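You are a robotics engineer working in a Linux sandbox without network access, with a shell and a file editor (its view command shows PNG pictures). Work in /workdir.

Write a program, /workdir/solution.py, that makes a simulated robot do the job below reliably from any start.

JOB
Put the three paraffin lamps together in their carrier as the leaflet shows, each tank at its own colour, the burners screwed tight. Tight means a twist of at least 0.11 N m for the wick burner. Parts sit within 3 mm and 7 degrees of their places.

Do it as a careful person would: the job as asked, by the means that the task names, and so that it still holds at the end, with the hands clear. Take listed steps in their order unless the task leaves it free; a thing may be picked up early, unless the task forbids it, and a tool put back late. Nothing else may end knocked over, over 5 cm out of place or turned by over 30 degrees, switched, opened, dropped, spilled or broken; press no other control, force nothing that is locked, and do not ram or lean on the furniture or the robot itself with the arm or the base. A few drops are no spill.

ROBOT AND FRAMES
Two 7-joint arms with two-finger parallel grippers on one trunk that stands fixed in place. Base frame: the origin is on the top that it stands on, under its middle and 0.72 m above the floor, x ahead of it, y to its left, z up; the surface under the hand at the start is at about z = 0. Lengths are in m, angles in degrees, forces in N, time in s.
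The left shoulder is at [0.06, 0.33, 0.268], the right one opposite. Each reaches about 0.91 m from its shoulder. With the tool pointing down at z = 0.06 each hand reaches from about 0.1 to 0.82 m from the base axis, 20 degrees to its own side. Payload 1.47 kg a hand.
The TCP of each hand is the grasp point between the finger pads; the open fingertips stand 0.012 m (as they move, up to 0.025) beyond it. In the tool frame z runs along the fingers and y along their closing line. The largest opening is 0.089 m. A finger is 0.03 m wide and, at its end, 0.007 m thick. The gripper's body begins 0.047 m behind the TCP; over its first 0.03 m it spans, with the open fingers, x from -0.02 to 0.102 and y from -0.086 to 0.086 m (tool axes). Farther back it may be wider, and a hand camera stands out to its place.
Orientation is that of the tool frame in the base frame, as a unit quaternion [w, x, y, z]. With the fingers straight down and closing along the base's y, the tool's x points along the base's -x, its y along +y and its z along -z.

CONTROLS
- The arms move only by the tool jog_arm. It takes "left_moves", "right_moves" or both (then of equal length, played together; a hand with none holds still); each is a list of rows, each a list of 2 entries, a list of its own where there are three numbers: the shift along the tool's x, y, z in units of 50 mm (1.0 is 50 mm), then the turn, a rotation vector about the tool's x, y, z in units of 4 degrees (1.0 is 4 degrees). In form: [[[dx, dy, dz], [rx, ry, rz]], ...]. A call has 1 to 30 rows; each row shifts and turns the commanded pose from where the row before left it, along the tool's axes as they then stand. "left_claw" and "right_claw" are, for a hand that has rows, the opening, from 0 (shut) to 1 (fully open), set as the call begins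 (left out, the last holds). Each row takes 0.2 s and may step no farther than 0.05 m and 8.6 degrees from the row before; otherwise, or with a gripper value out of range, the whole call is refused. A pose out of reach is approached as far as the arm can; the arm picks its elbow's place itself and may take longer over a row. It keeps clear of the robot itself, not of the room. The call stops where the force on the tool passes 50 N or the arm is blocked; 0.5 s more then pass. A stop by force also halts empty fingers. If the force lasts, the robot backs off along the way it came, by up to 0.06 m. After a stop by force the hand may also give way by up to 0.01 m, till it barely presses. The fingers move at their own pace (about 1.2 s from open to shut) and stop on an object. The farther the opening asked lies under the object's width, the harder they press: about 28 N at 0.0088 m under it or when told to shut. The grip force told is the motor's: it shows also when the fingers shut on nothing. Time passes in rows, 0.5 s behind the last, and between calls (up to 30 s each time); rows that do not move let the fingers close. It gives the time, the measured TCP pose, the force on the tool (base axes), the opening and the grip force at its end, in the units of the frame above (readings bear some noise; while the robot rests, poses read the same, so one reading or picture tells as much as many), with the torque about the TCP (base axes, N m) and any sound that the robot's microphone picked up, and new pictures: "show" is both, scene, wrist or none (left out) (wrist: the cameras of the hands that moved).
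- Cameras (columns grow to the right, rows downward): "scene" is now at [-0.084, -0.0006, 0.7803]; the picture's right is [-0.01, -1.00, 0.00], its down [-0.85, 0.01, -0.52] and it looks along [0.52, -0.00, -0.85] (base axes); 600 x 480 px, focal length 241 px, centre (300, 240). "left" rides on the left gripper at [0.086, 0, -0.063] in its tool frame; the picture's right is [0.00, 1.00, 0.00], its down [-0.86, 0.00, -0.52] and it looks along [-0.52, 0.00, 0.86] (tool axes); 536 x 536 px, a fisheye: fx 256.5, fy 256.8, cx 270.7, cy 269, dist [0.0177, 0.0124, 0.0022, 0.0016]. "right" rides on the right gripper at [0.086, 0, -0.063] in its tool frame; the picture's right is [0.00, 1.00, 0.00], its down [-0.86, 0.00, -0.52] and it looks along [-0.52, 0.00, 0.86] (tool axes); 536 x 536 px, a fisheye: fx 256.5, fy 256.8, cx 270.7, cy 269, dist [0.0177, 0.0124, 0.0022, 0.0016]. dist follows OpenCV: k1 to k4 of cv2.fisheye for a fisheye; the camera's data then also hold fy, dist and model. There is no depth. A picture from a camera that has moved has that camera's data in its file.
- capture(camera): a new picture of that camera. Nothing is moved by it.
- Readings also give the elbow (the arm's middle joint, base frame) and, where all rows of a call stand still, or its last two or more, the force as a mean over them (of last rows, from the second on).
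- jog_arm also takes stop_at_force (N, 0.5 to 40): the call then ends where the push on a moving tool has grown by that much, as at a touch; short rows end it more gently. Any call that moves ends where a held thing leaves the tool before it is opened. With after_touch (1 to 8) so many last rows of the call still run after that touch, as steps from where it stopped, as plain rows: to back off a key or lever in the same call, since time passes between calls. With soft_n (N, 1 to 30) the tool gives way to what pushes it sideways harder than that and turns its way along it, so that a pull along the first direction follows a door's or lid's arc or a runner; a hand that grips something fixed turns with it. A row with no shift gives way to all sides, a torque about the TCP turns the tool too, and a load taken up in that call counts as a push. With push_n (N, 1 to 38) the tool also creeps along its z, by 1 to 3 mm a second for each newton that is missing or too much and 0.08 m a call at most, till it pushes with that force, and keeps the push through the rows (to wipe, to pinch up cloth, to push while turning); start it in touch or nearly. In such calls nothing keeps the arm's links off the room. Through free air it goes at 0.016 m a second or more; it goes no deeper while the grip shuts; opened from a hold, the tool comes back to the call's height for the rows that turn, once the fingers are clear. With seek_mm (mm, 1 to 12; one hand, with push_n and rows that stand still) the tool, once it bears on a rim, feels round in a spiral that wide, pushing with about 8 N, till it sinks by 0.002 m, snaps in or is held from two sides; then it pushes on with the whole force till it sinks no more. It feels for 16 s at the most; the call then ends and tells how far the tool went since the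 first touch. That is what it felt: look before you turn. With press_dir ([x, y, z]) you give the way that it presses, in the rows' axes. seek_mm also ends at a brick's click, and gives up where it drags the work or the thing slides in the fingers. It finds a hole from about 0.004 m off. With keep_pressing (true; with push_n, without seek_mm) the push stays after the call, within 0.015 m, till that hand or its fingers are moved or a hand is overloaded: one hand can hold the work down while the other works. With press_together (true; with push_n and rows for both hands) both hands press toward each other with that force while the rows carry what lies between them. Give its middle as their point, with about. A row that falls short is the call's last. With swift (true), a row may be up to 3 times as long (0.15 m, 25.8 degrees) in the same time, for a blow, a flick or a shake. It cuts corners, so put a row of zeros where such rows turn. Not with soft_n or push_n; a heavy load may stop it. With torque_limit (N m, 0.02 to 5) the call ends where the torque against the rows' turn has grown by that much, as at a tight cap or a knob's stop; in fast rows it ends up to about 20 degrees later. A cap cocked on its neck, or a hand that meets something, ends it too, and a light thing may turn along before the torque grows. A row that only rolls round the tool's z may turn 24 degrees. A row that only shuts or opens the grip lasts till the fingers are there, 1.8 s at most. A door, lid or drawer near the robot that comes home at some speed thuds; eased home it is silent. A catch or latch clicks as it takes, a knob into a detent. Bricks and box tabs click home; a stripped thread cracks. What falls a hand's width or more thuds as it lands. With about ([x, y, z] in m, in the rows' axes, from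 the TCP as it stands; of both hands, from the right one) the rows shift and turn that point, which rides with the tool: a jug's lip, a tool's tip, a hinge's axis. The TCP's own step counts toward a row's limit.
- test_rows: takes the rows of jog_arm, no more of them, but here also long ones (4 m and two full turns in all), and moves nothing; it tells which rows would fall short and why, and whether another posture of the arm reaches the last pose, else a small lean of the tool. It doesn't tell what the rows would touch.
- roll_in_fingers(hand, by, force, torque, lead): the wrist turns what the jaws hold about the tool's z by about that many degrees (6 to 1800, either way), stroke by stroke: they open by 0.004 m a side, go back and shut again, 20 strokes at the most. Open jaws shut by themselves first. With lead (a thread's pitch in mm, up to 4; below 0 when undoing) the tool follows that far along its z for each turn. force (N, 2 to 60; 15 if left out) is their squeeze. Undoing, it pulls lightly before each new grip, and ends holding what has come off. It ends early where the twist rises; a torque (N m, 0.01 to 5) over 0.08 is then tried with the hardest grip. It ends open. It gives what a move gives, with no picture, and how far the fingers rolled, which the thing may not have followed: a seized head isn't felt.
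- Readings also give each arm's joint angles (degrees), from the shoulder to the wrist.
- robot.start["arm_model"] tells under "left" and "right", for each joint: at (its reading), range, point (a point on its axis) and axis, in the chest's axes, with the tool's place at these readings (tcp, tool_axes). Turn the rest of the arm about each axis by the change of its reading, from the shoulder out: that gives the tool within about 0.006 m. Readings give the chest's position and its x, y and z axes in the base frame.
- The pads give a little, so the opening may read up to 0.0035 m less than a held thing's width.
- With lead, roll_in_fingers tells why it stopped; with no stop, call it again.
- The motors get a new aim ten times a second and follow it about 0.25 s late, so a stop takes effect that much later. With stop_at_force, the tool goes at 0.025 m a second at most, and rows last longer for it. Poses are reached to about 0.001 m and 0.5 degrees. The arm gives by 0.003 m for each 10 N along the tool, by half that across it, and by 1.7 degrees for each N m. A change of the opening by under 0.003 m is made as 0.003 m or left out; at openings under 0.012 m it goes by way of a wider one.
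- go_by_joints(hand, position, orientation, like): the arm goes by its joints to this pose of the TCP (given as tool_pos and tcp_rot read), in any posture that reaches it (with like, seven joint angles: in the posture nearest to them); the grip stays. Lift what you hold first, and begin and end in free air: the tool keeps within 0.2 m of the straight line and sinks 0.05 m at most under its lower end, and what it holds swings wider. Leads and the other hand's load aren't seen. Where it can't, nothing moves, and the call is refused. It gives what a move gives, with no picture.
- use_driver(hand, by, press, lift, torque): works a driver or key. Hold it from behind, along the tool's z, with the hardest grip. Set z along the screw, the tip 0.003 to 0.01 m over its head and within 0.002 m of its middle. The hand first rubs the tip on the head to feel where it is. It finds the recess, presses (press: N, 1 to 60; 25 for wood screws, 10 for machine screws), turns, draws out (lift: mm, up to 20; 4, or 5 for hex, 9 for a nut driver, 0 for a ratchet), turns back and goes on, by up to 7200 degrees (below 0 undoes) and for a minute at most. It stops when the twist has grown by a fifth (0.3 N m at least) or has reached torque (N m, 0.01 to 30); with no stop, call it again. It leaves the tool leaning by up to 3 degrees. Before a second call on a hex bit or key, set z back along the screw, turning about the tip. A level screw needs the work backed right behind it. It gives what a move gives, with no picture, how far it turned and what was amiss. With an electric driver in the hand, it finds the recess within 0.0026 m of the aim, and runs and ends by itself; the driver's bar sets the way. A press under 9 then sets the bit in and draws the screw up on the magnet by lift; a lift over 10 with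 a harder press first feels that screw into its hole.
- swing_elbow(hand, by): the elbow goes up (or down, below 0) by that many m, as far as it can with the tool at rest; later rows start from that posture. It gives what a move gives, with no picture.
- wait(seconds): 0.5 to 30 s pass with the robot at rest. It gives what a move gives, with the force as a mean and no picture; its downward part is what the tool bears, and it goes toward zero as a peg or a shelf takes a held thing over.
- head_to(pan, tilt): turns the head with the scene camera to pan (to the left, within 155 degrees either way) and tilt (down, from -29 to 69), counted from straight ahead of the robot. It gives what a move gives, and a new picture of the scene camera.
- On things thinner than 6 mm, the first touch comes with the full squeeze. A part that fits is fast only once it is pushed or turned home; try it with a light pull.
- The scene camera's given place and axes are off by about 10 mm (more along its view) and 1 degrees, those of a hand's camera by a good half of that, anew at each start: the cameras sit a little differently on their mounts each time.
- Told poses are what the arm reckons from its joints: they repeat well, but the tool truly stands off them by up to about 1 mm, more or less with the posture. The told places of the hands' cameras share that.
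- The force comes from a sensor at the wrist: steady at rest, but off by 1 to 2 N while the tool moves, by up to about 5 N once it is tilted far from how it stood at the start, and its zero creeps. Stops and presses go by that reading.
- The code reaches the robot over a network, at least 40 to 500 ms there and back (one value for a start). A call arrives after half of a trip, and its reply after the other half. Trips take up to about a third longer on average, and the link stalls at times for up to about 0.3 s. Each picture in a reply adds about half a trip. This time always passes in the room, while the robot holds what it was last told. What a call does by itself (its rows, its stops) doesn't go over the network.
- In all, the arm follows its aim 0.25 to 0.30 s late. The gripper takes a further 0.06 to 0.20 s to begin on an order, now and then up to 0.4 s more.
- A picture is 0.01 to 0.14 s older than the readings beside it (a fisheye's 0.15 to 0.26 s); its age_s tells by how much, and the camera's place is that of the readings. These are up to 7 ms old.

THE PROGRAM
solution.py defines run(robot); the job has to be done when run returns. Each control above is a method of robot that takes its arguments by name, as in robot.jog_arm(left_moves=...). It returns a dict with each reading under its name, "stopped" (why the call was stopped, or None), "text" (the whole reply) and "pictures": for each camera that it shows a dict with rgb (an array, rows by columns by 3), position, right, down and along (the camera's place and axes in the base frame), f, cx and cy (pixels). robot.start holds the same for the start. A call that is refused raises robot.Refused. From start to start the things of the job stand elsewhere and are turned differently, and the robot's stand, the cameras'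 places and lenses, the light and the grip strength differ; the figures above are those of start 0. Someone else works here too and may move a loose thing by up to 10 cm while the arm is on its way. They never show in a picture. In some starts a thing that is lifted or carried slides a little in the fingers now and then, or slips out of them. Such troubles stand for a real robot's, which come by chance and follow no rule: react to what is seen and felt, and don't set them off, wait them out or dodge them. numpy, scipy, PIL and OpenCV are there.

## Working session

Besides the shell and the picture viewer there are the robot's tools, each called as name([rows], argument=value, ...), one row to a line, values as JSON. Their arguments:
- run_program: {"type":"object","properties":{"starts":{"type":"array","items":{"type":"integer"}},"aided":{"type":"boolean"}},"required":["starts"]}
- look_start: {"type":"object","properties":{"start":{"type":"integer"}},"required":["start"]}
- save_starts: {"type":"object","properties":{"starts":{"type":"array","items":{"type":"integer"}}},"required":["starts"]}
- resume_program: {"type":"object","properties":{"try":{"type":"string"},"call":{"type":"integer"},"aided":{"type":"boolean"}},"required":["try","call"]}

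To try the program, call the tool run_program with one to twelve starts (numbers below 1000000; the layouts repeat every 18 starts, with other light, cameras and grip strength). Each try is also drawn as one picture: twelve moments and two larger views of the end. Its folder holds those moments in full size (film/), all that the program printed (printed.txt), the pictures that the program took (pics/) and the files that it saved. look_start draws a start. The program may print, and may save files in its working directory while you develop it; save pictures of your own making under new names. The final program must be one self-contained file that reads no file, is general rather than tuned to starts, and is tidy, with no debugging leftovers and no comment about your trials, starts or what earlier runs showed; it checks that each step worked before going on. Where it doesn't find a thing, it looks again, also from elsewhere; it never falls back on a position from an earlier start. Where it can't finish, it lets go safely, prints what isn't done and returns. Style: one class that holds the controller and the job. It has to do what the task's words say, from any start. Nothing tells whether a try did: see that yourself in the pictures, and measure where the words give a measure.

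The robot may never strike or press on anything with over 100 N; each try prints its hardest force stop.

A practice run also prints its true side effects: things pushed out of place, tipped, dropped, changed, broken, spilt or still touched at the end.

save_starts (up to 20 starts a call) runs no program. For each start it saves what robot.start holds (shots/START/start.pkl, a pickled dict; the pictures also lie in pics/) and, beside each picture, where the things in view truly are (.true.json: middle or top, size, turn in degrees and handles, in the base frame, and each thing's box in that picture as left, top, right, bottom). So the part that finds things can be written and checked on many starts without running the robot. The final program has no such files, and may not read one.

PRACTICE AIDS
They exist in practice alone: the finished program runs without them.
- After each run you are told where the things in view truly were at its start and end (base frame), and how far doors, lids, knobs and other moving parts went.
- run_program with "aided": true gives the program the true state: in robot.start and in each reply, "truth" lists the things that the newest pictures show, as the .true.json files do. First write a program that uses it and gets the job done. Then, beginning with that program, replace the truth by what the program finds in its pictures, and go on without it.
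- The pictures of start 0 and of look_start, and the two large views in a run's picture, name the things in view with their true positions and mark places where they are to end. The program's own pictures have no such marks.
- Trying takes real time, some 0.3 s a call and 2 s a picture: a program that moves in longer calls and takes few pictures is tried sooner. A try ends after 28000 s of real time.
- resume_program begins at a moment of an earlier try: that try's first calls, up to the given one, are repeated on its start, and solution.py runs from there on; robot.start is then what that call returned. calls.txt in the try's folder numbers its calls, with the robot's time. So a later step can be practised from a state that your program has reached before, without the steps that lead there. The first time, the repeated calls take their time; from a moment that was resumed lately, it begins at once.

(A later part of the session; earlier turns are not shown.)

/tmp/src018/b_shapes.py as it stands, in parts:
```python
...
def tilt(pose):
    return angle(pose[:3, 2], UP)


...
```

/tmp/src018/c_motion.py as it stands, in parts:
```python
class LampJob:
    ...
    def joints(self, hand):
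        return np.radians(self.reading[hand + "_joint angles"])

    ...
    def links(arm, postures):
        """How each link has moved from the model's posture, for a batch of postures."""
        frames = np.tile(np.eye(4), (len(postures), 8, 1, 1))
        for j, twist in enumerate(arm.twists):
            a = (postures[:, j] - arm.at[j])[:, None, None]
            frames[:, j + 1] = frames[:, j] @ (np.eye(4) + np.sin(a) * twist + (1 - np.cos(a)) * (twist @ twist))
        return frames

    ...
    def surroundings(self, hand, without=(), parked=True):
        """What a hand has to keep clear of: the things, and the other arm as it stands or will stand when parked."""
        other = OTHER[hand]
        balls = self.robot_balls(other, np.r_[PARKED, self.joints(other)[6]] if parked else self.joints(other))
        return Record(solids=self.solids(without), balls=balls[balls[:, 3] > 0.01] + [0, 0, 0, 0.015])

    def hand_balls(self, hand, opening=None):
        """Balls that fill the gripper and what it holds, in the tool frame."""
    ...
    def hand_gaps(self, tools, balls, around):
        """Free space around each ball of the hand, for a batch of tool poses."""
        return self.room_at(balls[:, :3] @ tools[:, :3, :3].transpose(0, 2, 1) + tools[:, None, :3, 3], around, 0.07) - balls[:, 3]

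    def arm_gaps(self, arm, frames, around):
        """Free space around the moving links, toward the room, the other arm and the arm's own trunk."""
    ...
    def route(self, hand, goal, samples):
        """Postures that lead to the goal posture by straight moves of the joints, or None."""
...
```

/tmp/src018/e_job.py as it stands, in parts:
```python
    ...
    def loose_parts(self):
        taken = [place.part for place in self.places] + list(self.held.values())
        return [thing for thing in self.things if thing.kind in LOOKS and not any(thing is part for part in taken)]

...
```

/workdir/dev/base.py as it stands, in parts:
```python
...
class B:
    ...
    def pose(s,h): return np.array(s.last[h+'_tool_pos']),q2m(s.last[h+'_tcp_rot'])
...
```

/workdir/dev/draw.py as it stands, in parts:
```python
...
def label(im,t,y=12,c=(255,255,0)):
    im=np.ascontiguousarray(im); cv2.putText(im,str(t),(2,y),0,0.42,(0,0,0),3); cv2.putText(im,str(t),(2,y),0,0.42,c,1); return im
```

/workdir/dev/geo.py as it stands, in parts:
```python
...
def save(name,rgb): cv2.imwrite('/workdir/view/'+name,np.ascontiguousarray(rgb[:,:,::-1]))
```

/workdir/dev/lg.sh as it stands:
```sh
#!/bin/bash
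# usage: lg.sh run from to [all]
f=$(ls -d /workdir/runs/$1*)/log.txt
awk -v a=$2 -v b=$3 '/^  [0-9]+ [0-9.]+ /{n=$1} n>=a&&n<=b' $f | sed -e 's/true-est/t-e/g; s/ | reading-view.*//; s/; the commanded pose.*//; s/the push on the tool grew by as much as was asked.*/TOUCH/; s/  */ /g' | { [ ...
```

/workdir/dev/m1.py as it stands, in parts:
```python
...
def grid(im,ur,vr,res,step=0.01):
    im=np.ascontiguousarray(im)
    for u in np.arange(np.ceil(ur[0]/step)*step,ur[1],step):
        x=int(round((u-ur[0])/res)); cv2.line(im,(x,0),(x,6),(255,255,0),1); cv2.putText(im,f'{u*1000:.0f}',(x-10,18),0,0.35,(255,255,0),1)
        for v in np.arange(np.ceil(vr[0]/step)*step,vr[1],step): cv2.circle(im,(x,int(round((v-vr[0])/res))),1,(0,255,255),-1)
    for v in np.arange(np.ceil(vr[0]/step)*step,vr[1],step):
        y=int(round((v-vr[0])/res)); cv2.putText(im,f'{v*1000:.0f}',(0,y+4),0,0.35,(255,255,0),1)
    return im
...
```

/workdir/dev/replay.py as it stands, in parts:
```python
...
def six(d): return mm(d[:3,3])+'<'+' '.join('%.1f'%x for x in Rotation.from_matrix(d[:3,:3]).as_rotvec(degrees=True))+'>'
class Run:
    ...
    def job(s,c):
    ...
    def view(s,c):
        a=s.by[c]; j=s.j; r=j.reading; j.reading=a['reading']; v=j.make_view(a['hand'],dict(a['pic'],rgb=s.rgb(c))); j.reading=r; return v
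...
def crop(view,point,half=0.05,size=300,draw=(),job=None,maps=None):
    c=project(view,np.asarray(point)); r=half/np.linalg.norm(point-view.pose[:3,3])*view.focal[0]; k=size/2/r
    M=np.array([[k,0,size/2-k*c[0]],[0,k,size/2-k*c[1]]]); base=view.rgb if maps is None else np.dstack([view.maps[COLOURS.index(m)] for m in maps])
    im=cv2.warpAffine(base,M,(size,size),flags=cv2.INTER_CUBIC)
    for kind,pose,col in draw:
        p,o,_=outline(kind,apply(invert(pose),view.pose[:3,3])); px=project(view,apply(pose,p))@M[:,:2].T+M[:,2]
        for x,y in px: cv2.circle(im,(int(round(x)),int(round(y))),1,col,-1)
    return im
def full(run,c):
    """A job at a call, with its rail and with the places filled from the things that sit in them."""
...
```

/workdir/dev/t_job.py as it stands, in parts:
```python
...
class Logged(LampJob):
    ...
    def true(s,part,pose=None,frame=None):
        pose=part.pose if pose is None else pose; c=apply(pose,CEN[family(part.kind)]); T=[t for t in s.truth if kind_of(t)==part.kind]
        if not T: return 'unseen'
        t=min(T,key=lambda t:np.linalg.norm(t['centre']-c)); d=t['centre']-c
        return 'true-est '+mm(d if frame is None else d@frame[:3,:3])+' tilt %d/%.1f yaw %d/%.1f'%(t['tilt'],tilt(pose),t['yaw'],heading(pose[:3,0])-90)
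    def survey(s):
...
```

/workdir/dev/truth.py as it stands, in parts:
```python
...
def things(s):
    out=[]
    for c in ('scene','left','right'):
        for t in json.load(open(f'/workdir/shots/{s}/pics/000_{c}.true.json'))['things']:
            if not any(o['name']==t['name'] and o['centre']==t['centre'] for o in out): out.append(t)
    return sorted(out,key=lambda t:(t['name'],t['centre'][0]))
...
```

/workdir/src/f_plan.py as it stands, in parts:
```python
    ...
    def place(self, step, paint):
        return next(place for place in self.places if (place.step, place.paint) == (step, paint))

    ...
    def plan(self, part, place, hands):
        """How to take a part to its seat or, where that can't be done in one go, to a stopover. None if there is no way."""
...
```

```bash
cd /workdir; sed -e 's/true-est//; s/ yaw.*//; s/\/0.0$//; s/tool //' runs/019_start87/tip.txt
```

```text
red (0, 0, 0, 0) x 0.1 y 0.3 lean -0.40 roll -0.24 F [0.3, 0.4, 0.0] M [-0.06, 0.08, 0.0] =>  [1.1 0.3 0.5] tilt 1
red (-1, 0, 0, 0) x -0.5 y 0.3 lean 0.16 roll -0.16 F [0.3, 0.4, -0.1] M [-0.06, 0.07, 0.0] =>  [0.0 0.1 0.5] tilt 0
red (1, 0, 0, 0) x 0.8 y -0.4 lean -0.24 roll -0.08 F [-0.3, 0.0, -0.1] M [-0.04, 0.03, 0.01] =>  [1.9 0.1 0.5] tilt 1
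red (0, 0, -1, 0) x -1.4 y -0.8 lean -1.29 roll 0.33 F [-0.1, 0.2, -0.1] M [-0.05, 0.08, 0.0] =>  [-2.8 0.1 -0.5] tilt 5
red (0, 0, 1, 0) x 2.3 y -0.5 lean 0.73 roll -0.08 F [0.1, 0.0, -0.1] M [-0.04, 0.06, 0.01] =>  [1.2 0.3 0.5] tilt 1
red (0, 0, -0.5, 0) x -0.4 y -0.5 lean -0.57 roll -0.08 F [-0.2, 0.0, -0.4] M [-0.07, 0.07, 0.01] =>  [0.8 0.1 0.5] tilt 1
red (0, 0, 0.5, 0) x 1.2 y 0.0 lean 0.49 roll -0.00 F [0.1, 0.3, -0.3] M [-0.06, 0.07, 0.0] =>  [0.9 -0.1 0.5] tilt 1
red (0, 1, 0, 0) x 0.4 y 0.7 lean 0.00 roll -0.00 F [0.0, -1.6, -0.2] M [-0.15, 0.06, 0.01] =>  [0.2 -0.2 0.5] tilt 0
red (0, -1, 0, 0) x -0.3 y -1.2 lean 0.08 roll -0.08 F [0.1, 0.2, -0.2] M [-0.05, 0.06, 0.01] =>  [-0.8 -1.2 0.5] tilt 0
red (0, 0, 0, 2) x 0.2 y -2.9 lean 0.00 roll 2.11 F [0.0, 0.1, -0.2] M [-0.03, 0.06, 0.02] =>  [-0.3 -1.0 0.5] tilt 0
red (0, 0, 0, -2) x 1.0 y 3.9 lean 0.24 roll -2.03 F [0.2, 0.0, -0.5] M [-0.06, 0.08, 0.02] =>  [2.3 0.2 -0.5] tilt 5
red (0, 0, 0, 0) x 0.1 y -0.1 lean -0.24 roll -0.24 F [-0.2, -0.2, 0.0] M [0.0, 0.09, 0.02] =>  [-3.7 -1.0 -0.5] tilt 5
red (-1, 0, 0, 0) x -0.5 y 0.6 lean 0.24 roll 0.40 F [0.3, 0.2, -0.4] M [-0.03, 0.01, 0.02] =>  [2.3 -0.9 -0.5] tilt 5
red (1, 0, 0, 0) x 1.7 y -0.3 lean 0.16 roll 0.32 F [0.2, 0.1, -0.1] M [-0.03, 0.05, 0.02] =>  [0.7 -0.9 0.5] tilt 0
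red (0, 0, -1, 0) x -1.6 y 0.5 lean -0.89 roll -0.24 F [0.3, 0.1, -0.4] M [-0.01, 0.08, 0.02] =>  [-3.8 0.1 -0.5] tilt 5
red (0, 0, 1, 0) x 2.6 y -0.0 lean 0.97 roll -0.33 F [-0.1, 0.2, -0.3] M [-0.06, 0.1, 0.02] =>  [1.2 0.5 0.5] tilt 2
red (0, 0, -0.5, 0) x -0.4 y -0.2 lean -0.49 roll -0.16 F [0.2, -0.1, -0.2] M [-0.01, 0.08, 0.01] =>  [0.1 0.2 0.5] tilt 0
red (0, 0, 0.5, 0) x 1.4 y 0.1 lean 0.57 roll 0.08 F [0.0, 0.1, -0.3] M [-0.02, 0.11, 0.02] =>  [0.9 0.2 0.5] tilt 1
red (0, 1, 0, 0) x -0.0 y 1.0 lean 0.32 roll -0.16 F [0.2, -0.2, -0.2] M [-0.03, 0.1, 0.02] =>  [0.1 0.0 0.5] tilt 0
red (0, -1, 0, 0) x 0.6 y -1.3 lean 0.00 roll 0.32 F [-0.1, 0.1, -0.3] M [0.0, 0.12, 0.02] =>  [-2.7 -1.0 -0.5] tilt 5
red (0, 0, 0, 2) x 0.5 y -3.6 lean -0.07 roll 2.03 F [0.4, 0.0, -0.5] M [0.0, 0.09, 0.02] =>  [0.9 -1.0 0.5] tilt 2
red (0, 0, 0, -2) x 0.2 y 4.0 lean -0.03 roll -2.43 F [0.6, 0.0, -0.5] M [-0.03, 0.1, 0.02] =>  [3.2 -0.5 -0.5] tilt 5
green (0, 0, 0, 0) x 0.5 y 0.0 lean -0.24 roll -0.40 F [0.4, -0.4, 0.5] M [-0.02, 0.08, 0.03] =>  [0.8 0.7 0.5] tilt 1
green (-1, 0, 0, 0) x -0.8 y 0.4 lean 0.24 roll 0.08 F [0.7, 0.0, -0.4] M [-0.02, 0.12, 0.03] =>  [-2.1 0.6 0.5] tilt 1
green (1, 0, 0, 0) x 0.5 y -0.3 lean 0.08 roll -0.24 F [0.3, -0.2, -0.2] M [-0.02, 0.09, 0.03] =>  [3.6 1.5 -0.5] tilt 5
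green (0, 0, -1, 0) x -0.6 y 0.1 lean -0.73 roll 0.24 F [0.3, 0.0, -0.4] M [-0.04, 0.09, 0.02] =>  [-1.1 0.3 0.5] tilt 1
green (0, 0, 1, 0) x 1.7 y -0.2 lean 1.05 roll 0.08 F [0.3, -0.4, -0.4] M [-0.04, 0.1, 0.03] =>  [2.9 0.3 -0.5] tilt 4
green (0, 0, -0.5, 0) x -0.5 y -0.2 lean -0.73 roll -0.08 F [0.4, -0.2, -0.3] M [-0.06, 0.11, 0.04] =>  [1.0 0.2 0.5] tilt 0
green (0, 0, 0.5, 0) x 1.5 y 0.1 lean 0.32 roll -0.16 F [0.4, -0.2, -0.3] M [-0.06, 0.11, 0.03] =>  [1.1 0.1 0.5] tilt 0
green (0, 1, 0, 0) x -0.2 y 0.6 lean -0.00 roll -0.16 F [0.9, -1.9, -0.1] M [-0.23, 0.11, 0.04] =>  [-0.2 0.4 0.5] tilt 0
green (0, -1, 0, 0) x 1.0 y -0.7 lean 0.08 roll 0.08 F [0.5, 0.0, -0.1] M [-0.04, 0.07, 0.04] =>  [-2.2 -0.6 -0.5] tilt 3
green (0, 0, 0, 2) x 0.9 y -3.8 lean -0.23 roll 2.03 F [0.5, 0.1, -0.5] M [-0.04, 0.07, 0.04] =>  [-0.1 -0.4 0.5] tilt 0
green (0, 0, 0, -2) x 0.8 y 3.1 lean -0.09 roll -1.86 F [0.6, -0.1, -0.2] M [-0.03, 0.14, 0.04] =>  [0.6 1.3 0.5] tilt 0
green (0, 0, 0, 0) x 1.1 y -0.3 lean 0.16 roll -0.00 F [0.3, 0.2, -0.4] M [-0.06, 0.1, 0.04] =>  [-2.3 0.8 -0.5] tilt 3
green (-1, 0, 0, 0) x -0.5 y 0.2 lean 0.00 roll -0.00 F [0.7, 0.2, -0.7] M [-0.06, 0.08, 0.03] =>  [-0.5 0.9 0.5] tilt 0
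green (1, 0, 0, 0) x 1.1 y 0.7 lean 0.08 roll -0.08 F [0.1, 0.2, -0.2] M [-0.05, 0.11, 0.04] =>  [1.5 0.7 0.5] tilt 1
green (0, 0, -1, 0) x -1.4 y 0.7 lean -1.05 roll -0.24 F [0.7, 0.1, -0.5] M [-0.03, 0.11, 0.03] =>  [-2.6 0.7 -0.5] tilt 4
green (0, 0, 1, 0) x 1.8 y 0.1 lean 1.22 roll 0.07 F [0.5, 0.1, -0.5] M [-0.05, 0.06, 0.03] =>  [2.3 0.5 -0.5] tilt 3
green (0, 0, -0.5, 0) x -0.8 y 0.5 lean -0.49 roll -0.16 F [0.3, -0.1, -0.1] M [-0.04, 0.09, 0.03] =>  [0.4 0.5 0.5] tilt 0
green (0, 0, 0.5, 0) x 1.7 y 0.3 lean 0.48 roll -0.17 F [0.1, 0.0, 0.1] M [-0.03, 0.08, 0.04] =>  [-2.4 0.6 -0.5] tilt 5
green (0, 1, 0, 0) x 0.7 y 1.1 lean -0.08 roll -0.08 F [0.3, -1.6, -0.6] M [-0.18, 0.07, 0.03] =>  [0.5 0.5 0.5] tilt 0
green (0, -1, 0, 0) x 0.5 y -0.2 lean -0.00 roll -0.16 F [0.3, 0.3, -0.4] M [-0.07, 0.03, 0.03] =>  [-2.6 0.4 -0.5] tilt 5
green (0, 0, 0, 2) x 0.4 y -3.2 lean 0.02 roll 2.27 F [0.2, 0.1, -0.3] M [-0.03, 0.07, 0.04] =>  [0.1 0.7 0.5] tilt 0
green (0, 0, 0, -2) x 0.4 y 3.5 lean -0.10 roll -1.86 F [0.2, -0.1, -0.3] M [-0.08, 0.08, 0.04] =>  [0.4 0.6 0.5] tilt 0
blue (0, 0, 0, 0) x -0.4 y 0.8 lean -0.08 roll 0.08 F [0.2, 0.3, -0.2] M [-0.05, 0.1, 0.03] =>  [-0.1 1.2 0.5] tilt 0
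blue (-1, 0, 0, 0) x -0.6 y 0.1 lean 0.00 roll -0.00 F [-0.1, 0.1, 0.2] M [-0.03, 0.08, 0.04] =>  [-1.1 1.2 0.5] tilt 1
blue (1, 0, 0, 0) x 1.5 y -0.3 lean 0.08 roll 0.08 F [-0.2, 0.2, -0.1] M [-0.08, 0.09, 0.03] =>  [0.3 1.2 0.5] tilt 0
blue (0, 0, -1, 0) x -1.7 y -0.3 lean -0.97 roll -0.17 F [0.1, 0.3, -0.5] M [-0.03, 0.07, 0.04] =>  [-3.4 2.2 -0.5] tilt 5
blue (0, 0, 1, 0) x 2.4 y 0.1 lean 0.73 roll -0.08 F [-0.4, -0.2, -0.4] M [-0.1, 0.13, 0.04] =>  [0.9 1.3 0.5] tilt 1
blue (0, 0, -0.5, 0) x -0.5 y 0.5 lean -0.73 roll 0.24 F [0.3, 0.3, -0.7] M [-0.09, 0.09, 0.03] =>  [-0.3 1.4 0.5] tilt 0
blue (0, 0, 0.5, 0) x 1.5 y -0.6 lean 0.89 roll 0.24 F [-0.1, 0.2, -0.6] M [-0.03, 0.12, 0.04] =>  [0.6 2.5 0.5] tilt 1
blue (0, 1, 0, 0) x -0.3 y -0.0 lean -0.24 roll -0.41 F [0.3, -1.5, -0.6] M [-0.19, 0.1, 0.03] =>  [-0.4 1.7 0.5] tilt 0
blue (0, -1, 0, 0) x 0.3 y -1.5 lean 0.00 roll -0.16 F [0.4, 0.3, -0.6] M [-0.04, 0.08, 0.04] =>  [0.8 0.6 0.5] tilt 1
blue (0, 0, 0, 2) x 0.3 y -3.6 lean 0.01 roll 2.27 F [-0.3, 0.3, -0.2] M [-0.01, 0.11, 0.03] =>  [-0.4 0.5 0.5] tilt 0
blue (0, 0, 0, -2) x 0.6 y 4.3 lean 0.01 roll -1.94 F [0.0, 0.1, -0.1] M [-0.03, 0.12, 0.03] =>  [-0.2 1.8 0.5] tilt 0
blue (0, 0, 0, 0) x 0.4 y -0.2 lean -0.16 roll -0.16 F [0.3, 0.0, 0.0] M [-0.05, 0.14, 0.03] =>  [-0.3 1.9 0.5] tilt 0
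blue (-1, 0, 0, 0) x -0.7 y -0.5 lean 0.00 roll -0.00 F [0.3, 0.2, -0.5] M [-0.05, 0.05, 0.03] =>  [3.0 1.9 -0.5] tilt 5
blue (1, 0, 0, 0) x 1.4 y 0.1 lean 0.16 roll -0.00 F [-0.6, -0.1, -0.1] M [-0.01, 0.22, 0.03] =>  [0.5 2.1 0.5] tilt 1
blue (0, 0, -1, 0) x -1.4 y -0.1 lean -1.05 roll -0.08 F [0.3, 0.0, -0.5] M [-0.02, 0.15, 0.03] =>  [-3.5 2.0 -0.5] tilt 5
blue (0, 0, 1, 0) x 2.5 y 0.6 lean 1.13 roll -0.00 F [0.0, 0.1, -0.4] M [-0.03, 0.16, 0.03] =>  [0.6 2.1 0.5] tilt 2
blue (0, 0, -0.5, 0) x -0.3 y -0.2 lean -0.49 roll -0.32 F [0.2, 0.1, -0.6] M [-0.04, 0.15, 0.03] =>  [-0.6 1.9 0.5] tilt 0
blue (0, 0, 0.5, 0) x 1.2 y 0.7 lean 0.65 roll -0.00 F [0.2, 0.2, -0.6] M [-0.07, 0.11, 0.02] =>  [0.6 2.9 0.5] tilt 1
blue (0, 1, 0, 0) x 0.9 y 0.8 lean -0.00 roll -0.16 F [-0.1, -0.3, -1.1] M [-0.11, 0.14, 0.02] =>  [0.0 1.7 0.5] tilt 0
blue (0, -1, 0, 0) x 0.4 y -1.7 lean 0.00 roll 0.32 F [-0.1, 0.5, -0.4] M [-0.06, 0.14, 0.03] =>  [-0.4 0.7 0.5] tilt 0
blue (0, 0, 0, 2) x 0.5 y -3.8 lean -0.32 roll 1.78 F [-0.5, 0.5, -0.4] M [-0.05, 0.14, 0.02] =>  [-0.3 0.6 0.5] tilt 0
blue (0, 0, 0, -2) x 0.8 y 2.4 lean -0.18 roll -2.11 F [0.0, 0.6, -0.4] M [-0.09, 0.16, 0.0] =>  [-0.2 -0.5 0.5] tilt 0
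```

```bash
cd /workdir; for d in runs/018_*; do echo -n "$(basename $d): "; grep -h "^LOWER chimney\|^INSTALL.*chimney" $d/log.txt | sed -e 's/^INSTALL \(.\).*/| \1/' -e 's/LOWER chimney gap \([-0-9.]*\) off \(\[[^]]*\]\) true-est \(\[[^]]*\]\).*/\1\2/' | tr '\n' ' '; echo; done; W=170 dev/lg.sh 018_start72 222 250 all | cut -c1-170
```

```text
018_start103: | r 0.8[1.3 0.1] | g 18.9[-0.8 0.4] 1.1[0.1 0.0] | b -1.0[0.4 -0.8] | b 18.2[0.6 0.6] 19.1[0.5 1.0] 19.1[0.9 -0.5] 1.2[0.3 1.4] 
018_start72: | r 20.1[-0.3 -0.3] 2.5[1.3 -0.7] | g 1.9[-0.2 -0.0] | b 19.4[-0.5 0.6] 20.2[0.4 0.5] 19.7[0.7 -0.6] 15.1[-0.3 0.3] 2.2[0.4 -0.2] 
018_start73: | r 0.9[0.2 0.3] | g 0.9[0.6 0.9] | b 18.5[1.3 0.8] 1.3[0.7 0.5] 
018_start75: | r 18.4[-0.7 -0.3] 1.0[-0.4 0.4] | g -0.9[1.2 -0.5] | b 0.9[-0.1 0.2] 
018_start78: | r 0.5[0.6 -0.1] | g 19.0[0.3 0.0] 18.5[-0.2 0.9] 1.8[0.2 -0.1] | b 17.8[0.3 -0.8] 0.4[-0.1 0.2] 
018_start79: | r 0.9[0.3 0.4] | g | g 0.5[0.6 0.8] | b 0.7[0.9 0.2] 
018_start82: | r 18.5[0.1 -0.1] 0.4[-0.1 0.1] | g 0.4[0.2 0.6] | b 0.5[0.3 0.1] 
018_start84: | r -0.1[-0.1 0.7] | g -0.8[1.7 0.1] | b 1.5[0.4 0.4] 
018_start87: | r 0.4[-0.3 -0.6] | g 18.0[0.1 0.2] 18.4[0.3 0.5] 19.4[0.6 0.6] 2.0[-0.1 0.4] | b 18.1[0.4 -0.2] 0.8[-0.3 0.5] 
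018_start88: 
018_start89: | r 0.7[-0.4 -0.7] | g 18.3[0.3 1.1] 18.6[0.2 0.2] 18.4[0.6 0.8] 18.1[0.9 -0.0] 18.7[0.4 0.9] 1.3[0.0 -0.6] | b | b | b | b | b | b 0.0[0.6 -0.0] | b 17.7[0.9 0.7] 0.5[0.0 1.0] | N 0.3[-0.3 -0.4] | b 18.2[0.2 1.7] 18.2[0.9 -0.0] 0.1[-0.4 -0.8] 
018_start99: | r 18.3[-0.4 0.2] 19.0[0.6 0.7] 19.0[-0.7 0.8] 19.1[0.2 0.3] 19.0[0.2 1.2] 1.3[1.0 1.1] | g 18.4[0.9 0.8] 1.4[0.1 -0.2] | b 18.5[1.2 -0.2] 18.9[0.9 -0.3] 1.8[1.2 -0.1] 
 222 717.3 jog_ r [0.2542, 0.0167, 0.1339] [61, -6, 0, 140, 0, 46, 1] w 0.0269 F [-0.1, 0.3, 0.1] 
 223 722.8 jog_ r [0.2561, 0.0174, 0.1079] [60, -3, 0, 142, 0, 40, 1] w 0.0269 F [-0.4, 0.4, 0.7] {'stop_at_force': 4} stopped in row 24 (right hand): the force on the to
LOWER dome gap 2.3 off [1.3 0.7] t-e [0.3 0.5 -0.8] tilt 6/0.6 yaw -117/-9.9
 224 723.9 jog_ r [0.2561, 0.0173, 0.1079] [60, -3, 0, 142, 0, 40, 1] w 0.0269 F [-0.5, 0.2, 0.6] {'right_claw': 0.0} 
 225 725.3 jog_ r [0.2561, 0.0173, 0.1079] [60, -3, 0, 142, 0, 40, 1] w 0.0367 F [-0.5, 0.1, 0.5] {'right_claw': 0.415} 
 226 726.7 jog_ r [0.2553, 0.0167, 0.1682] [60, -10, 1, 138, 0, 51, 1] w 0.0367 F [-0.1, 0.1, 0.2] 
 227 727.7 jog_ r [0.2555, 0.0169, 0.1679] [60, -10, 1, 138, 0, 51, 1] w 0.0367 F [-0.2, 0.0, 0.2] {'show': 'wrist'} 
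CONFIRM green dome True [0.3 0.5 -0.0]<-0.0 0.0 80.0> like 0.57 t-e [1.5 0.1 0.5] tilt 0/0.0 yaw -116/-90.1
INSTALL blue dome 727.7
PLAN dome [ 0.191 -0.512 0.013] tilt 0 ('right', 'pitch', 0, 'cost 8.5', True, 'w27') cpu 0.5
 228 731.0 go_b r [0.3651, -0.1955, 0.2062] [18, -26, 5, 145, 4, 60, 51] w 0.0367 F [-0.2, 0.4, -0.1] 
 229 733.0 go_b r [0.3218, -0.3906, 0.2219] [-26, -42, 11, 153, 8, 69, 101] w 0.0367 F [-0.1, 0.0, 0.1] 
 230 734.9 go_b r [0.2491, -0.3172, 0.1887] [-9, -64, 11, 168, 10, 76, 59] w 0.0367 F [0.1, 0.1, 0.3] 
 231 736.8 go_b r [0.1998, -0.5068, 0.0964] [-53, -41, 2, 174, 2, 46, 97] w 0.0367 F [-0.3, 0.1, 0.4] 
 232 737.8 jog_ r [0.2, -0.5066, 0.0964] [-53, -41, 2, 174, 2, 46, 97] w 0.0367 F [-0.3, 0.2, 0.3] {'show': 'wrist'} 
** NOROUTE 232 right
[-34. -44. -26. 174. -24. 49. -77.]
INSTALL blue dome 737.8
PLAN dome [ 0.191 -0.512 0.013] tilt 0 ('right', 'pitch', 0, 'cost 8.4', True, 'w27') cpu 0.5
** NOROUTE 232 right
[-36. -31. 1. 169. -23. 53. -50.]
** NOROUTE 232 right
[-55. -44. 0. 176. 0. 48. -25.]
 233 745.0 go_b r [0.222, -0.459, 0.1346] [-45, -64, 13, 178, 10, 59, 96] w 0.0367 F [0.0, -0.1, 0.2] 
 234 747.0 go_b r [0.4216, -0.4635, 0.2622] [-32, -45, 14, 165, 61, 20, 102] w 0.0367 F [0.4, 0.4, 0.4] 
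 235 749.1 go_b r [0.4189, -0.5033, 0.2538] [-20, -26, 17, 152, 113, -20, 109] w 0.0367 F [0.9, 0.4, 0.8] 
 236 751.3 go_b r [0.2714, -0.3571, 0.1723] [-6, -7, 19, 140, 164, -59, 115] w 0.0367 F [0.1, 0.2, 0.4] 
 237 752.9 go_b r [0.1984, -0.4997, 0.0954] [-23, -5, 3, 154, 149, -39, 126] w 0.0367 F [0.1, 0.1, 0.5] 
 238 754.0 jog_ r [0.1984, -0.4996, 0.0952] [-23, -5, 3, 154, 149, -39, 126] w 0.0367 F [0.0, 0.1, 0.7] {'show': 'wrist'} 
** NOROUTE 238 right
[-77. -45. 29. 174. 26. 50. 147.]
INSTALL blue dome 754.0
PLAN dome [ 0.191 -0.512 0.013] tilt 0 ('right', 'pitch', 0, 'cost 10.7', True, 'w27') cpu 0.5
 239 763.2 go_b r [0.2043, -0.5049, 0.096] [-26, 4, 0, 143, 157, -46, 142] w 0.0367 F [0.1, -0.1, 0.6] 
 240 764.2 jog_ r [0.2042, -0.5047, 0.096] [-26, 4, 0, 143, 157, -46, 142] w 0.0367 F [0.1, -0.1, 0.5] {'show': 'wrist'} 
** NOROUTE 240 right
[ -34. -44. -26. 174. -24. 49. -137.]
INSTALL blue dome 764.2
PLAN dome [ 0.191 -0.512 0.013] tilt 0 ('right', 'pitch', 0, 'cost 11.0', True, 'w27') cpu 0.9
 241 775.2 go_b r [0.2042, -0.5047, 0.096] [-26, 4, 0, 143, 157, -46, 142] w 0.0367 F [0.0, -0.1, 0.5] 
 242 776.2 jog_ r [0.2042, -0.5047, 0.096] [-26, 4, 0, 143, 157, -46, 142] w 0.0367 F [0.1, -0.2, 0.5] {'show': 'wrist'} 
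** NOROUTE 242 right
[-34. -44. -26. 174. -24. 49. 103.]
INSTALL blue dome 776.2
PLAN dome [ 0.191 -0.512 0.013] tilt 0 ('right', 'pitch', 0, 'cost 11.2', True, 'w27') cpu 1.0
 243 786.4 go_b r [0.2042, -0.5047, 0.096] [-26, 4, 0, 143, 157, -46, 142] w 0.0367 F [0.0, -0.1, 0.6] 
 244 787.4 jog_ r [0.2042, -0.5047, 0.096] [-26, 4, 0, 143, 157, -46, 142] w 0.0367 F [0.1, -0.1, 0.6] {'show': 'wrist'} 
** NOROUTE 244 right
[-34. -44. -26. 174. -24. 49. 143.]
INSTALL blue dome 787.4
PLAN dome [ 0.191 -0.512 0.013] tilt 0 ('right', 'pitch', 0, 'cost 11.2', True, 'w27') cpu 1.0
 245 798.0 go_b r [0.1988, -0.4995, 0.0953] [-22, -5, 3, 154, 149, -39, 126] w 0.0367 F [0.0, 0.4, 0.1] 
 246 799.0 jog_ r [0.1989, -0.4996, 0.0954] [-22, -5, 3, 154, 149, -39, 126] w 0.0367 F [0.0, 0.5, 0.0] {'show': 'wrist'} 
** NOROUTE 246 right
[-34. -44. -26. 174. -24. 49. 3.]
INSTALL blue dome 799.0
PLAN dome [ 0.191 -0.512 0.013] tilt 0 ('right', 'pitch', 0, 'cost 11.2', True, 'w27') cpu 1.1
 247 810.5 go_b r [0.1961, -0.4986, 0.1439] [-20, -17, -1, 154, 152, -46, 106] w 0.0367 F [-0.1, 0.0, 0.5] 
 248 811.8 go_b r [0.1919, -0.4973, 0.0952] [-22, -18, 3, 164, 145, -32, 101] w 0.0367 F [0.6, 0.1, 0.5] 
 249 812.8 jog_ r [0.1919, -0.4973, 0.0954] [-22, -18, 3, 164, 145, -32, 101] w 0.0367 F [0.6, 0.1, 0.6] {'show': 'wrist'} 
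 250 817.9 go_b r [0.2402, -0.4416, 0.1345] [-7, -15, 2, 153, 155, -45, 96] w 0.0367 F [0.2, 0.1, 0.4] 
```

```bash
cd /workdir; W=170 dev/lg.sh 018_start99 196 206 all | cut -c1-170; echo; W=170 dev/lg.sh 018_start78 88 104 all | cut -c1-170; echo;  W=170 dev/lg.sh 018_start89 370 440 | cut -c1-170
```

```text
 196 675.2 jog_ r [0.3057, 0.0619, 0.1484] [50, 4, 8, 126, -1, 50, -21] w 0.0265 F [0.1, 0.5, 0.1] {'show': 'wrist', 'right_claw': 0.0} 
BASE red tank True [-1.1 0.3 -0.0]<0.0 0.0 0.2> like 0.28 t-e [1.3 -1.3 0.0] tilt 0/0.0 yaw -88/-90.5
HELD dome prior: t-e [-0.3 0.9 0.3] tilt 0/0.3 yaw 128/-10.5 | moved [0.7 -0.1 -0.1] foot [0.7 -0.1 -0.1] like 0.46 swung 0.0
 197 676.6 jog_ r [0.3046, 0.0613, 0.1355] [50, 6, 8, 126, -1, 48, -20] w 0.0265 F [0.1, 0.7, -0.1] 
 198 682.5 jog_ r [0.3045, 0.061, 0.1068] [50, 8, 8, 129, -2, 43, -21] w 0.0265 F [-0.3, 0.4, 0.8] {'stop_at_force': 4} stopped in row 26 (right hand): the force on the t
LOWER dome gap 0.6 off [0.1 -0.3] t-e [0.5 -1.0 -0.1] tilt 0/0.2 yaw 129/-10.1
 199 684.3 jog_ r [0.304, 0.0608, 0.1068] [50, 8, 8, 129, -2, 43, -21] w 0.0265 F [0.9, 0.1, 0.2] {'right_claw': 0.0} 
 200 685.7 jog_ r [0.3036, 0.0613, 0.1066] [50, 8, 8, 129, -2, 43, -21] w 0.0367 F [-0.1, 0.5, 0.1] {'right_claw': 0.41} 
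 201 687.1 jog_ r [0.3037, 0.0617, 0.1667] [50, 2, 8, 125, 0, 53, -22] w 0.0367 F [-0.4, 0.3, 0.3] 
 202 688.0 jog_ r [0.3036, 0.0616, 0.1668] [50, 2, 8, 125, 0, 53, -22] w 0.0367 F [-0.3, 0.2, 0.4] {'show': 'wrist'} 
CONFIRM red dome True [-1.0 0.1 0.0]<-0.0 -0.0 80.0> like 0.49 t-e [0.6 -0.3 0.5] tilt 0/0.0 yaw 129/-90.5
INSTALL green dome 688.0
PLAN dome [ 0.194 -0.407 0.012] tilt 0 ('right', 'pitch', -20, 'cost 8.8', False, 'w27') cpu 2.4
** NOROUTE 202 right
[-12. -36. 7. 172. -9. 60. 149.]
 203 699.7 go_b r [0.3701, -0.3092, 0.1775] [2, -21, 0, 145, 4, 64, -83] w 0.0367 F [-0.2, 0.4, 0.3] 
 204 701.9 go_b r [0.1939, -0.4394, 0.147] [-46, -46, -9, 166, 6, 75, -144] w 0.0367 F [0.5, 0.3, 0.3] 
 205 703.2 go_b r [0.1937, -0.4399, 0.0867] [-48, -36, -6, 172, 10, 60, -149] w 0.0367 F [0.2, 0.1, 0.3] 
 206 704.2 jog_ r [0.1937, -0.4401, 0.0868] [-49, -36, -6, 172, 10, 60, -149] w 0.0367 F [0.2, 0.2, 0.0] {'show': 'wrist'} 

 88 237.5 jog_ l [0.2552, -0.0857, 0.0561] [71, 14, -6, 131, 3, 34, 63] w 0.054 F [0.2, -0.1, -1.3] {'left_claw': 0.0} 
 89 239.2 jog_ l [0.2552, -0.0854, 0.0561] [71, 14, -6, 131, 3, 35, 63] w 0.0644 F [0.1, -0.1, -0.7] {'left_claw': 0.719} 
 90 241.0 jog_ l [0.2551, -0.0853, 0.1164] [71, 7, -6, 128, 1, 45, 64] w 0.0644 F [0.3, 0.1, -0.8] 
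 91 242.2 jog_ l [0.255, -0.0851, 0.1159] [71, 7, -6, 128, 1, 45, 64] w 0.0644 F [0.0, 0.0, -1.0] {'show': 'wrist'} 
CONFIRM green green tank True [0.2 0.2 0.0]<-0.0 0.0 0.0> like 0.59 t-e [-0.0 0.1 -0.0] tilt 0/0.0 yaw -90/-90.1
INSTALL red red tank 242.2
PLAN red tank [0.31 0.325 0.031] tilt 0 ('left', 'pitch', 0, 'cost 6.1', True, 'w64') cpu 0.3
 92 245.4 go_b l [0.3576, 0.147, 0.1434] [37, -16, -6, 149, -2, 48, 3] w 0.0644 F [0.0, -0.2, -0.8] 
 93 247.8 go_b l [0.3045, 0.3346, 0.125] [5, -40, -7, 169, -6, 51, -57] w 0.0644 F [0.1, 0.0, -0.9] 
 94 249.1 jog_ l [0.3047, 0.3343, 0.125] [5, -40, -7, 168, -6, 51, -57] w 0.0644 F [0.1, -0.1, -0.8] {'show': 'wrist'} 
 95 253.6 go_b l [0.3146, 0.3252, 0.1094] [5, -34, -4, 168, -3, 46, 91] w 0.0644 F [0.1, -0.1, -0.3] 
 96 255.2 jog_ l [0.3146, 0.3252, 0.1095] [5, -34, -4, 168, -3, 46, 91] w 0.0743 F [0.1, 0.0, -0.3] {'show': 'wrist', 'left_claw': 0.833} 
IDENT red tank 0.73 t-e [0.0 0.1 0.5] tilt 0/0.0 yaw -92/-92.1
PLAN red tank [0.31 0.325 0.03 ] tilt 0 ('left', 'pitch', 0, 'cost 5.7', True, 'w64') cpu 0.3
 97 261.2 jog_ l [0.318, 0.325, 0.0694] [4, -26, -4, 171, -3, 33, 91] w 0.0748 F [-0.9, -0.1, 0.7] {'stop_at_force': 8} stopped in row 3 (left hand): the force on the too
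 98 262.8 jog_ l [0.3153, 0.3245, 0.1086] [4, -33, -4, 168, -3, 46, 91] w 0.0743 F [0.3, 0.3, -0.2] 
GRASP False 0.0743 False False
** MISSED 98 red tank
INSTALL red red tank 262.8
PLAN red tank [0.31 0.325 0.03 ] tilt 0 ('left', 'pitch', 0, 'cost 6.2', True, 'w64') cpu 0.3
 99 264.5 go_b l [0.3102, 0.3148, 0.1239] [5, -38, -2, 168, -2, 50, 95] w 0.0743 F [0.1, 0.1, -0.5] 
 100 265.7 jog_ l [0.3102, 0.3149, 0.1237] [5, -38, -2, 168, -2, 50, 94] w 0.0743 F [0.1, 0.2, -0.7] {'show': 'wrist'} 
 101 269.1 go_b l [0.3124, 0.3198, 0.1159] [4, -36, -2, 168, -2, 48, 3] w 0.0743 F [0.1, 0.1, -0.6] 
 102 272.1 go_b l [0.3152, 0.3245, 0.1085] [5, -34, -5, 168, -4, 45, -88] w 0.0743 F [0.3, -0.1, -0.5] 
 103 273.4 jog_ l [0.3151, 0.3245, 0.1085] [5, -34, -5, 168, -4, 45, -88] w 0.0743 F [0.3, -0.2, -0.4] {'show': 'wrist', 'left_claw': 0.833} 
IDENT red tank 0.09 t-e [51.8 6.6 -1.7] tilt 0/157.5 yaw -93/-211.2
** SEARCH 103 {'red tank': 1}
 104 277.5 go_b l [0.3096, 0.335, 0.22] [5, -46, -5, 156, -4, 70, -88] w 0.0743 F [0.3, -0.1, -0.4] 

IDENT chimney 0.61 t-e [-0.2 -0.0 -0.7] tilt 98/97.6 yaw -67/-90.7
PLAN chimney [ 0.578 -0.311 0.023] tilt 98 ('right', 'pitch', 70, 'cost 10.5', False, 'w30') cpu 1.3
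IDENT chimney 0.77 t-e [24.9 -0.5 -5.4] tilt 98/91.6 yaw -67/89.8
PLAN chimney [ 0.569 -0.311 0.027] tilt 92 ('right', 'pitch', -40, 'cost 8.6', False, 'w30') cpu 1.1
IDENT chimney 0.60 t-e [1.7 -0.4 -0.8] tilt 98/98.5 yaw -67/-90.5
PLAN chimney [ 0.576 -0.31 0.023] tilt 98 ('right', 'pitch', 80, 'cost 13.0', False, 'w30') cpu 2.3
INSTALL blue chimney 991.4
PLAN chimney [ 0.576 -0.31 0.023] tilt 98 ('right', 'pitch', 80, 'cost 13.0', False, 'w30') cpu 5.6
IDENT chimney 0.62 t-e [0.2 0.0 -0.9] tilt 98/97.2 yaw -67/-90.9
PLAN chimney [ 0.578 -0.311 0.023] tilt 97 ('right', 'pitch', 70, 'cost 10.2', False, 'w30') cpu 1.2
IDENT chimney 0.78 t-e [25.8 -0.7 -5.5] tilt 98/92.0 yaw -67/89.6
PLAN chimney [ 0.568 -0.31 0.027] tilt 92 ('right', 'pitch', -40, 'cost 8.6', False, 'w30') cpu 1.1
IDENT chimney 0.61 t-e [1.8 -0.7 -0.5] tilt 98/98.6 yaw -67/-90.4
PLAN chimney [ 0.576 -0.31 0.023] tilt 99 ('right', 'pitch', 80, 'cost 13.0', False, 'w30') cpu 2.0
INSTALL blue chimney 1023.7
PLAN chimney [ 0.576 -0.31 0.023] tilt 99 ('right', 'pitch', 80, 'cost 13.0', False, 'w30') cpu 5.5
IDENT chimney 0.61 t-e [-0.5 0.0 -0.8] tilt 98/97.6 yaw -67/-90.7
PLAN chimney [ 0.579 -0.311 0.023] tilt 98 ('right', 'pitch', 70, 'cost 10.5', False, 'w30') cpu 1.2
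IDENT chimney 0.77 t-e [25.3 -0.5 -5.4] tilt 98/91.5 yaw -67/89.7
PLAN chimney [ 0.569 -0.311 0.027] tilt 92 ('right', 'pitch', -40, 'cost 8.5', False, 'w30') cpu 1.2
IDENT chimney 0.61 t-e [1.6 -0.6 -0.4] tilt 98/98.8 yaw -67/-90.0
PLAN chimney [ 0.576 -0.31 0.023] tilt 99 ('right', 'pitch', 80, 'cost 13.0', False, 'w30') cpu 1.9
INSTALL blue chimney 1059.2
PLAN chimney [ 0.576 -0.31 0.023] tilt 99 ('right', 'pitch', 80, 'cost 13.0', False, 'w30') cpu 5.7
** PUSH 410 chimney
** SEARCH 417 {'chimney': 1}
** -> 423 {}
INSTALL blue chimney 1096.3
PLAN chimney [ 0.611 -0.334 0.023] tilt 98 ('right', 'pitch', 80, 'cost 13.4', False, 'w30') cpu 5.2
IDENT chimney 0.63 t-e [0.9 0.2 -0.4] tilt 98/98.7 yaw -36/-60.0
PLAN chimney [ 0.609 -0.335 0.023] tilt 99 ('right', 'pitch', 80, 'cost 12.7', False, 'w30') cpu 1.5
GRASP True 0.0325 [-0.2 0.0 -0.4]<0.0 0.1 0.0> t-e [1.0 0.3 0.1] tilt 98/98.7 yaw -35/-59.3
HELD chimney prior: t-e [1.6 1.0 0.4] tilt 2/0.2 yaw 158/50.0 | moved [0.5 -0.1 -0.1] foot [0.5 -0.0 -0.1] like 0.60 swung 0.0
LOWER chimney gap 0.0 off [0.6 -0.0] t-e [-0.3 -0.9 -0.0] tilt 1/0.4 yaw 158/50.0
INSTALL blue chimney 1134.1
PLAN chimney [ 0.568 -0.448 0.04 ] tilt 0 ('right', 'pitch', 0, 'cost 4.5', True, 'w30') cpu 0.2
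```

```bash
cd /workdir; W=170 dev/lg.sh 018_start89 355 385 all | grep -v go_b | cut -c1-150; cat > /tmp/a.py <<'E'
exec(open('/workdir/dev/replay.py').read())
r=Run('018_start89'); ims=[]
for c in r.by:
    if 362<=c<=385:
        j=r.job(c); v=r.view(c); part=[t for t in j.things if t.kind=='chimney' and tilt(t.pose)>45]
        if part: ims.append(label(crop(v,np.array([0.578,-0.311,0.023]),0.075,350,[('chimney',part[0].pose,(255,0,0))]),c))
save('a.png',grid(ims,3))
E
export OMP_NUM_THREADS=1 OPENBLAS_NUM_THREADS=1; python /tmp/a.py
```

```text
 355 938.4 jog_ r [0.5713, -0.3224, 0.1177] [-12, 12, 8, 125, 28, 37, 94] w 0.0413 F [0.3, 0.0, -0.3] {'show': 'wrist'} 
 358 943.2 jog_ r [0.6459, -0.3108, 0.0901] [-18, 52, 32, 68, -22, 86, 13] w 0.0408 F [0.5, 0.0, -0.7] {'show': 'wrist', 'right_claw': 0.445} 
IDENT chimney 0.61 t-e [0.7 -0.2 -0.8] tilt 98/98.0 yaw -67/-90.8
PLAN chimney [ 0.577 -0.311 0.023] tilt 98 ('right', 'pitch', 70, 'cost 10.3', False, 'w30') cpu 1.2
 360 947.7 jog_ r [0.6552, -0.3123, 0.0851] [-6, 71, 27, 30, -22, 110, 9] w 0.0408 F [0.9, 0.3, -0.4] {'show': 'wrist', 'right_claw': 0.445} 
IDENT chimney 0.77 t-e [25.5 -0.6 -5.5] tilt 98/91.8 yaw -67/89.6
PLAN chimney [ 0.568 -0.31 0.027] tilt 92 ('right', 'pitch', -40, 'cost 8.4', False, 'w30') cpu 1.1
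 366 960.1 jog_ r [0.4651, -0.3271, 0.0699] [-18, 28, 1, 166, -29, -67, 16] w 0.0408 F [0.5, -0.2, -0.5] {'show': 'wrist', 'right_claw': 0.445} 
IDENT chimney 0.60 t-e [1.7 -0.7 -0.6] tilt 98/98.7 yaw -67/-90.2
PLAN chimney [ 0.576 -0.31 0.023] tilt 99 ('right', 'pitch', 80, 'cost 13.0', False, 'w30') cpu 2.1
INSTALL blue chimney 960.1
PLAN chimney [ 0.576 -0.31 0.023] tilt 99 ('right', 'pitch', 80, 'cost 13.0', False, 'w30') cpu 5.2
 370 973.9 jog_ r [0.5761, -0.3248, 0.1162] [-14, 18, 8, 114, 22, 52, 69] w 0.0413 F [0.5, -0.2, -0.3] {'show': 'wrist'} 
 373 977.8 jog_ r [0.6431, -0.3108, 0.089] [-26, 58, 50, 68, -36, 90, 20] w 0.0408 F [1.0, 0.2, -0.7] {'show': 'wrist', 'right_claw': 0.445} 
IDENT chimney 0.61 t-e [-0.2 -0.0 -0.7] tilt 98/97.6 yaw -67/-90.7
PLAN chimney [ 0.578 -0.311 0.023] tilt 98 ('right', 'pitch', 70, 'cost 10.5', False, 'w30') cpu 1.3
 375 982.0 jog_ r [0.6565, -0.3115, 0.0856] [-8, 75, 42, 27, -35, 112, 11] w 0.0408 F [0.8, 0.1, -0.5] {'show': 'wrist', 'right_claw': 0.445} 
IDENT chimney 0.77 t-e [24.9 -0.5 -5.4] tilt 98/91.6 yaw -67/89.8
PLAN chimney [ 0.569 -0.311 0.027] tilt 92 ('right', 'pitch', -40, 'cost 8.6', False, 'w30') cpu 1.1
 380 991.4 jog_ r [0.4658, -0.3268, 0.0699] [-18, 27, 0, 166, -29, -66, 17] w 0.0408 F [0.6, -0.3, -0.1] {'show': 'wrist', 'right_claw': 0.445} 
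IDENT chimney 0.60 t-e [1.7 -0.4 -0.8] tilt 98/98.5 yaw -67/-90.5
PLAN chimney [ 0.576 -0.31 0.023] tilt 98 ('right', 'pitch', 80, 'cost 13.0', False, 'w30') cpu 2.3
INSTALL blue chimney 991.4
PLAN chimney [ 0.576 -0.31 0.023] tilt 98 ('right', 'pitch', 80, 'cost 13.0', False, 'w30') cpu 5.6
 384 1005.7 jog_ r [0.5762, -0.3252, 0.1164] [-15, 19, 10, 114, 21, 52, 70] w 0.0408 F [0.6, -0.1, -0.4] {'show': 'wrist'} 
```

View /workdir/view/a.png

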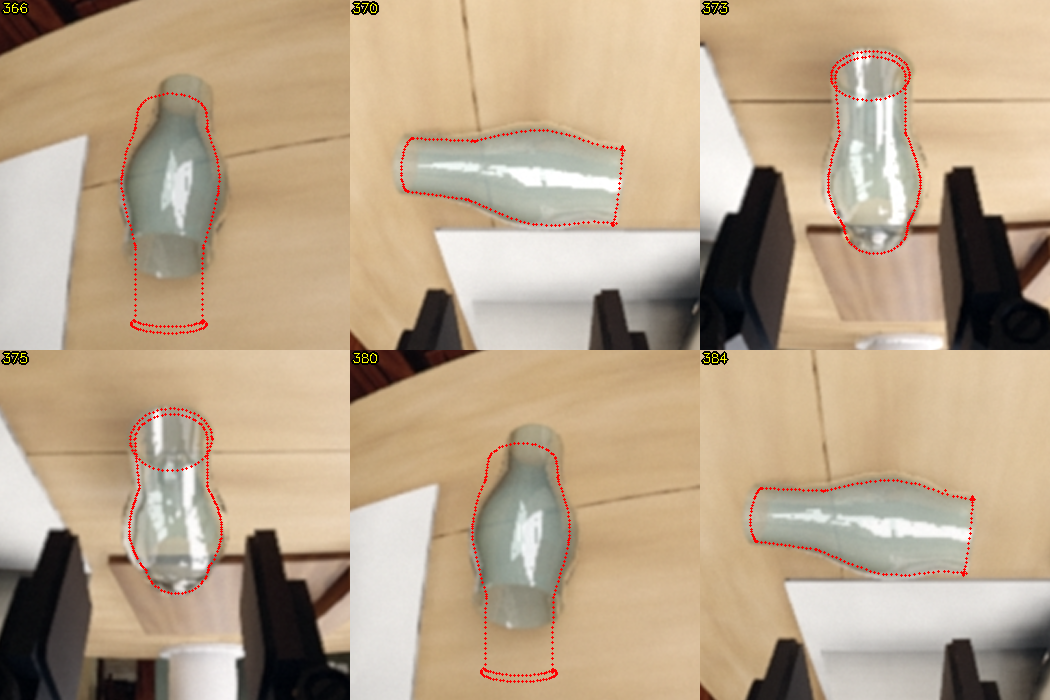

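```bash
cd /workdir; cat > /tmp/a.py <<'E'
exec(open('/workdir/dev/replay.py').read())
import time
r=Run('018_start72'); j=full(r,232)
for t in j.things[3:]:
    if np.linalg.norm(t.pose[:2,3]-[0.19,-0.51])<0.25: print(t.kind,six(t.pose))
h='right'; arm=j.arms[h]; print(np.degrees(arm.limits))
part=[p for p in j.loose_parts() if p.kind=='dome'][0]
p=j.plan(part,j.place('dome','blue'),(h,)); print(np.degrees(p.posture).round(),np.degrees(j.joints(h)).round())
around,balls=j.surroundings(h,parked=False),j.hand_balls(h)
def gaps(P):
    f=j.links(arm,P); T=f[:,7]@arm.tool; return j.hand_gaps(T,balls,around),j.arm_gaps(arm,f,around),T
for goal in (np.radians([-34,-44,-26,174,-24,49,-77]),np.radians([-34,-44,-26,174,-24,49,103]),p.posture):
    P=np.linspace(j.joints(h),goal,7); a,b,T=gaps(P)
    print((a.min(1)*1e3).round(),a.argmin(1),(b.min(1)*1e3).round(),b.argmin(1),b.shape)
    for n in (30,100,200): t=time.time(); w=j.route(h,goal,n); print(n,w and len(w),round(time.time()-t,1))
print(arm.link[arm.link>0],arm.link[arm.link>=5])
E
export OMP_NUM_THREADS=1 OPENBLAS_NUM_THREADS=1; python /tmp/a.py
```

```text
rail [299.3 -386.2 -0.0]<-0.0 0.0 0.1>
reflector [211.3 -386.3 8.0]<-0.0 0.0 0.1>
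reflector [299.3 -386.2 8.0]<-0.0 0.0 0.1>
reflector [387.3 -386.1 8.0]<-0.0 0.0 0.1>
dome [191.4 -512.0 1.1]<0.0 -0.0 -0.0>
chimney [299.2 -302.5 8.7]<0.0 -0.0 -0.0>
[[-175. -116. -175.   -3. -175.  -95. -175.]
 [ 175.  118.  175.  181.  175.  178.  175.]]
[-77. -45.  29. 174.  26.  50. 147.] [-53. -41.   2. 174.   2.  46.  97.]
[ 15.  -7. -19.  -3.  10.  10.  15.] [75 80 80 80 36 38 37] [27. 26. 25. 24. 23. 22. 21.] [31 31 31 31 31 31 31] (7, 67)
30 None 0.6
100 None 1.7
200 None 0.5
[15. 15. 14. 13. 12. 12. 10.] [75 75 75 75 75 75 80] [27. 26. 25. 24. 23. 22. 21.] [31 31 31 31 31 31 31] (7, 67)
30 None 0.1
100 None 1.3
200 None 2.8
[15. 13. 12. 12. 12. 14. 16.] [75 75 75 77 77 77 76] [27. 25. 25. 24. 23. 22. 21.] [31 31 31 31 31 31 31] (7, 67)
30 None 0.1
100 2 0.1
200 2 0.2
[1 1 2 2 2 2 2 2 2 2 3 3 3 3 3 4 4 4 4 4 4 4 4 5 5 5 5 5 5 6 6 6 6 6] [5 5 5 5 5 5 6 6 6 6 6]
```

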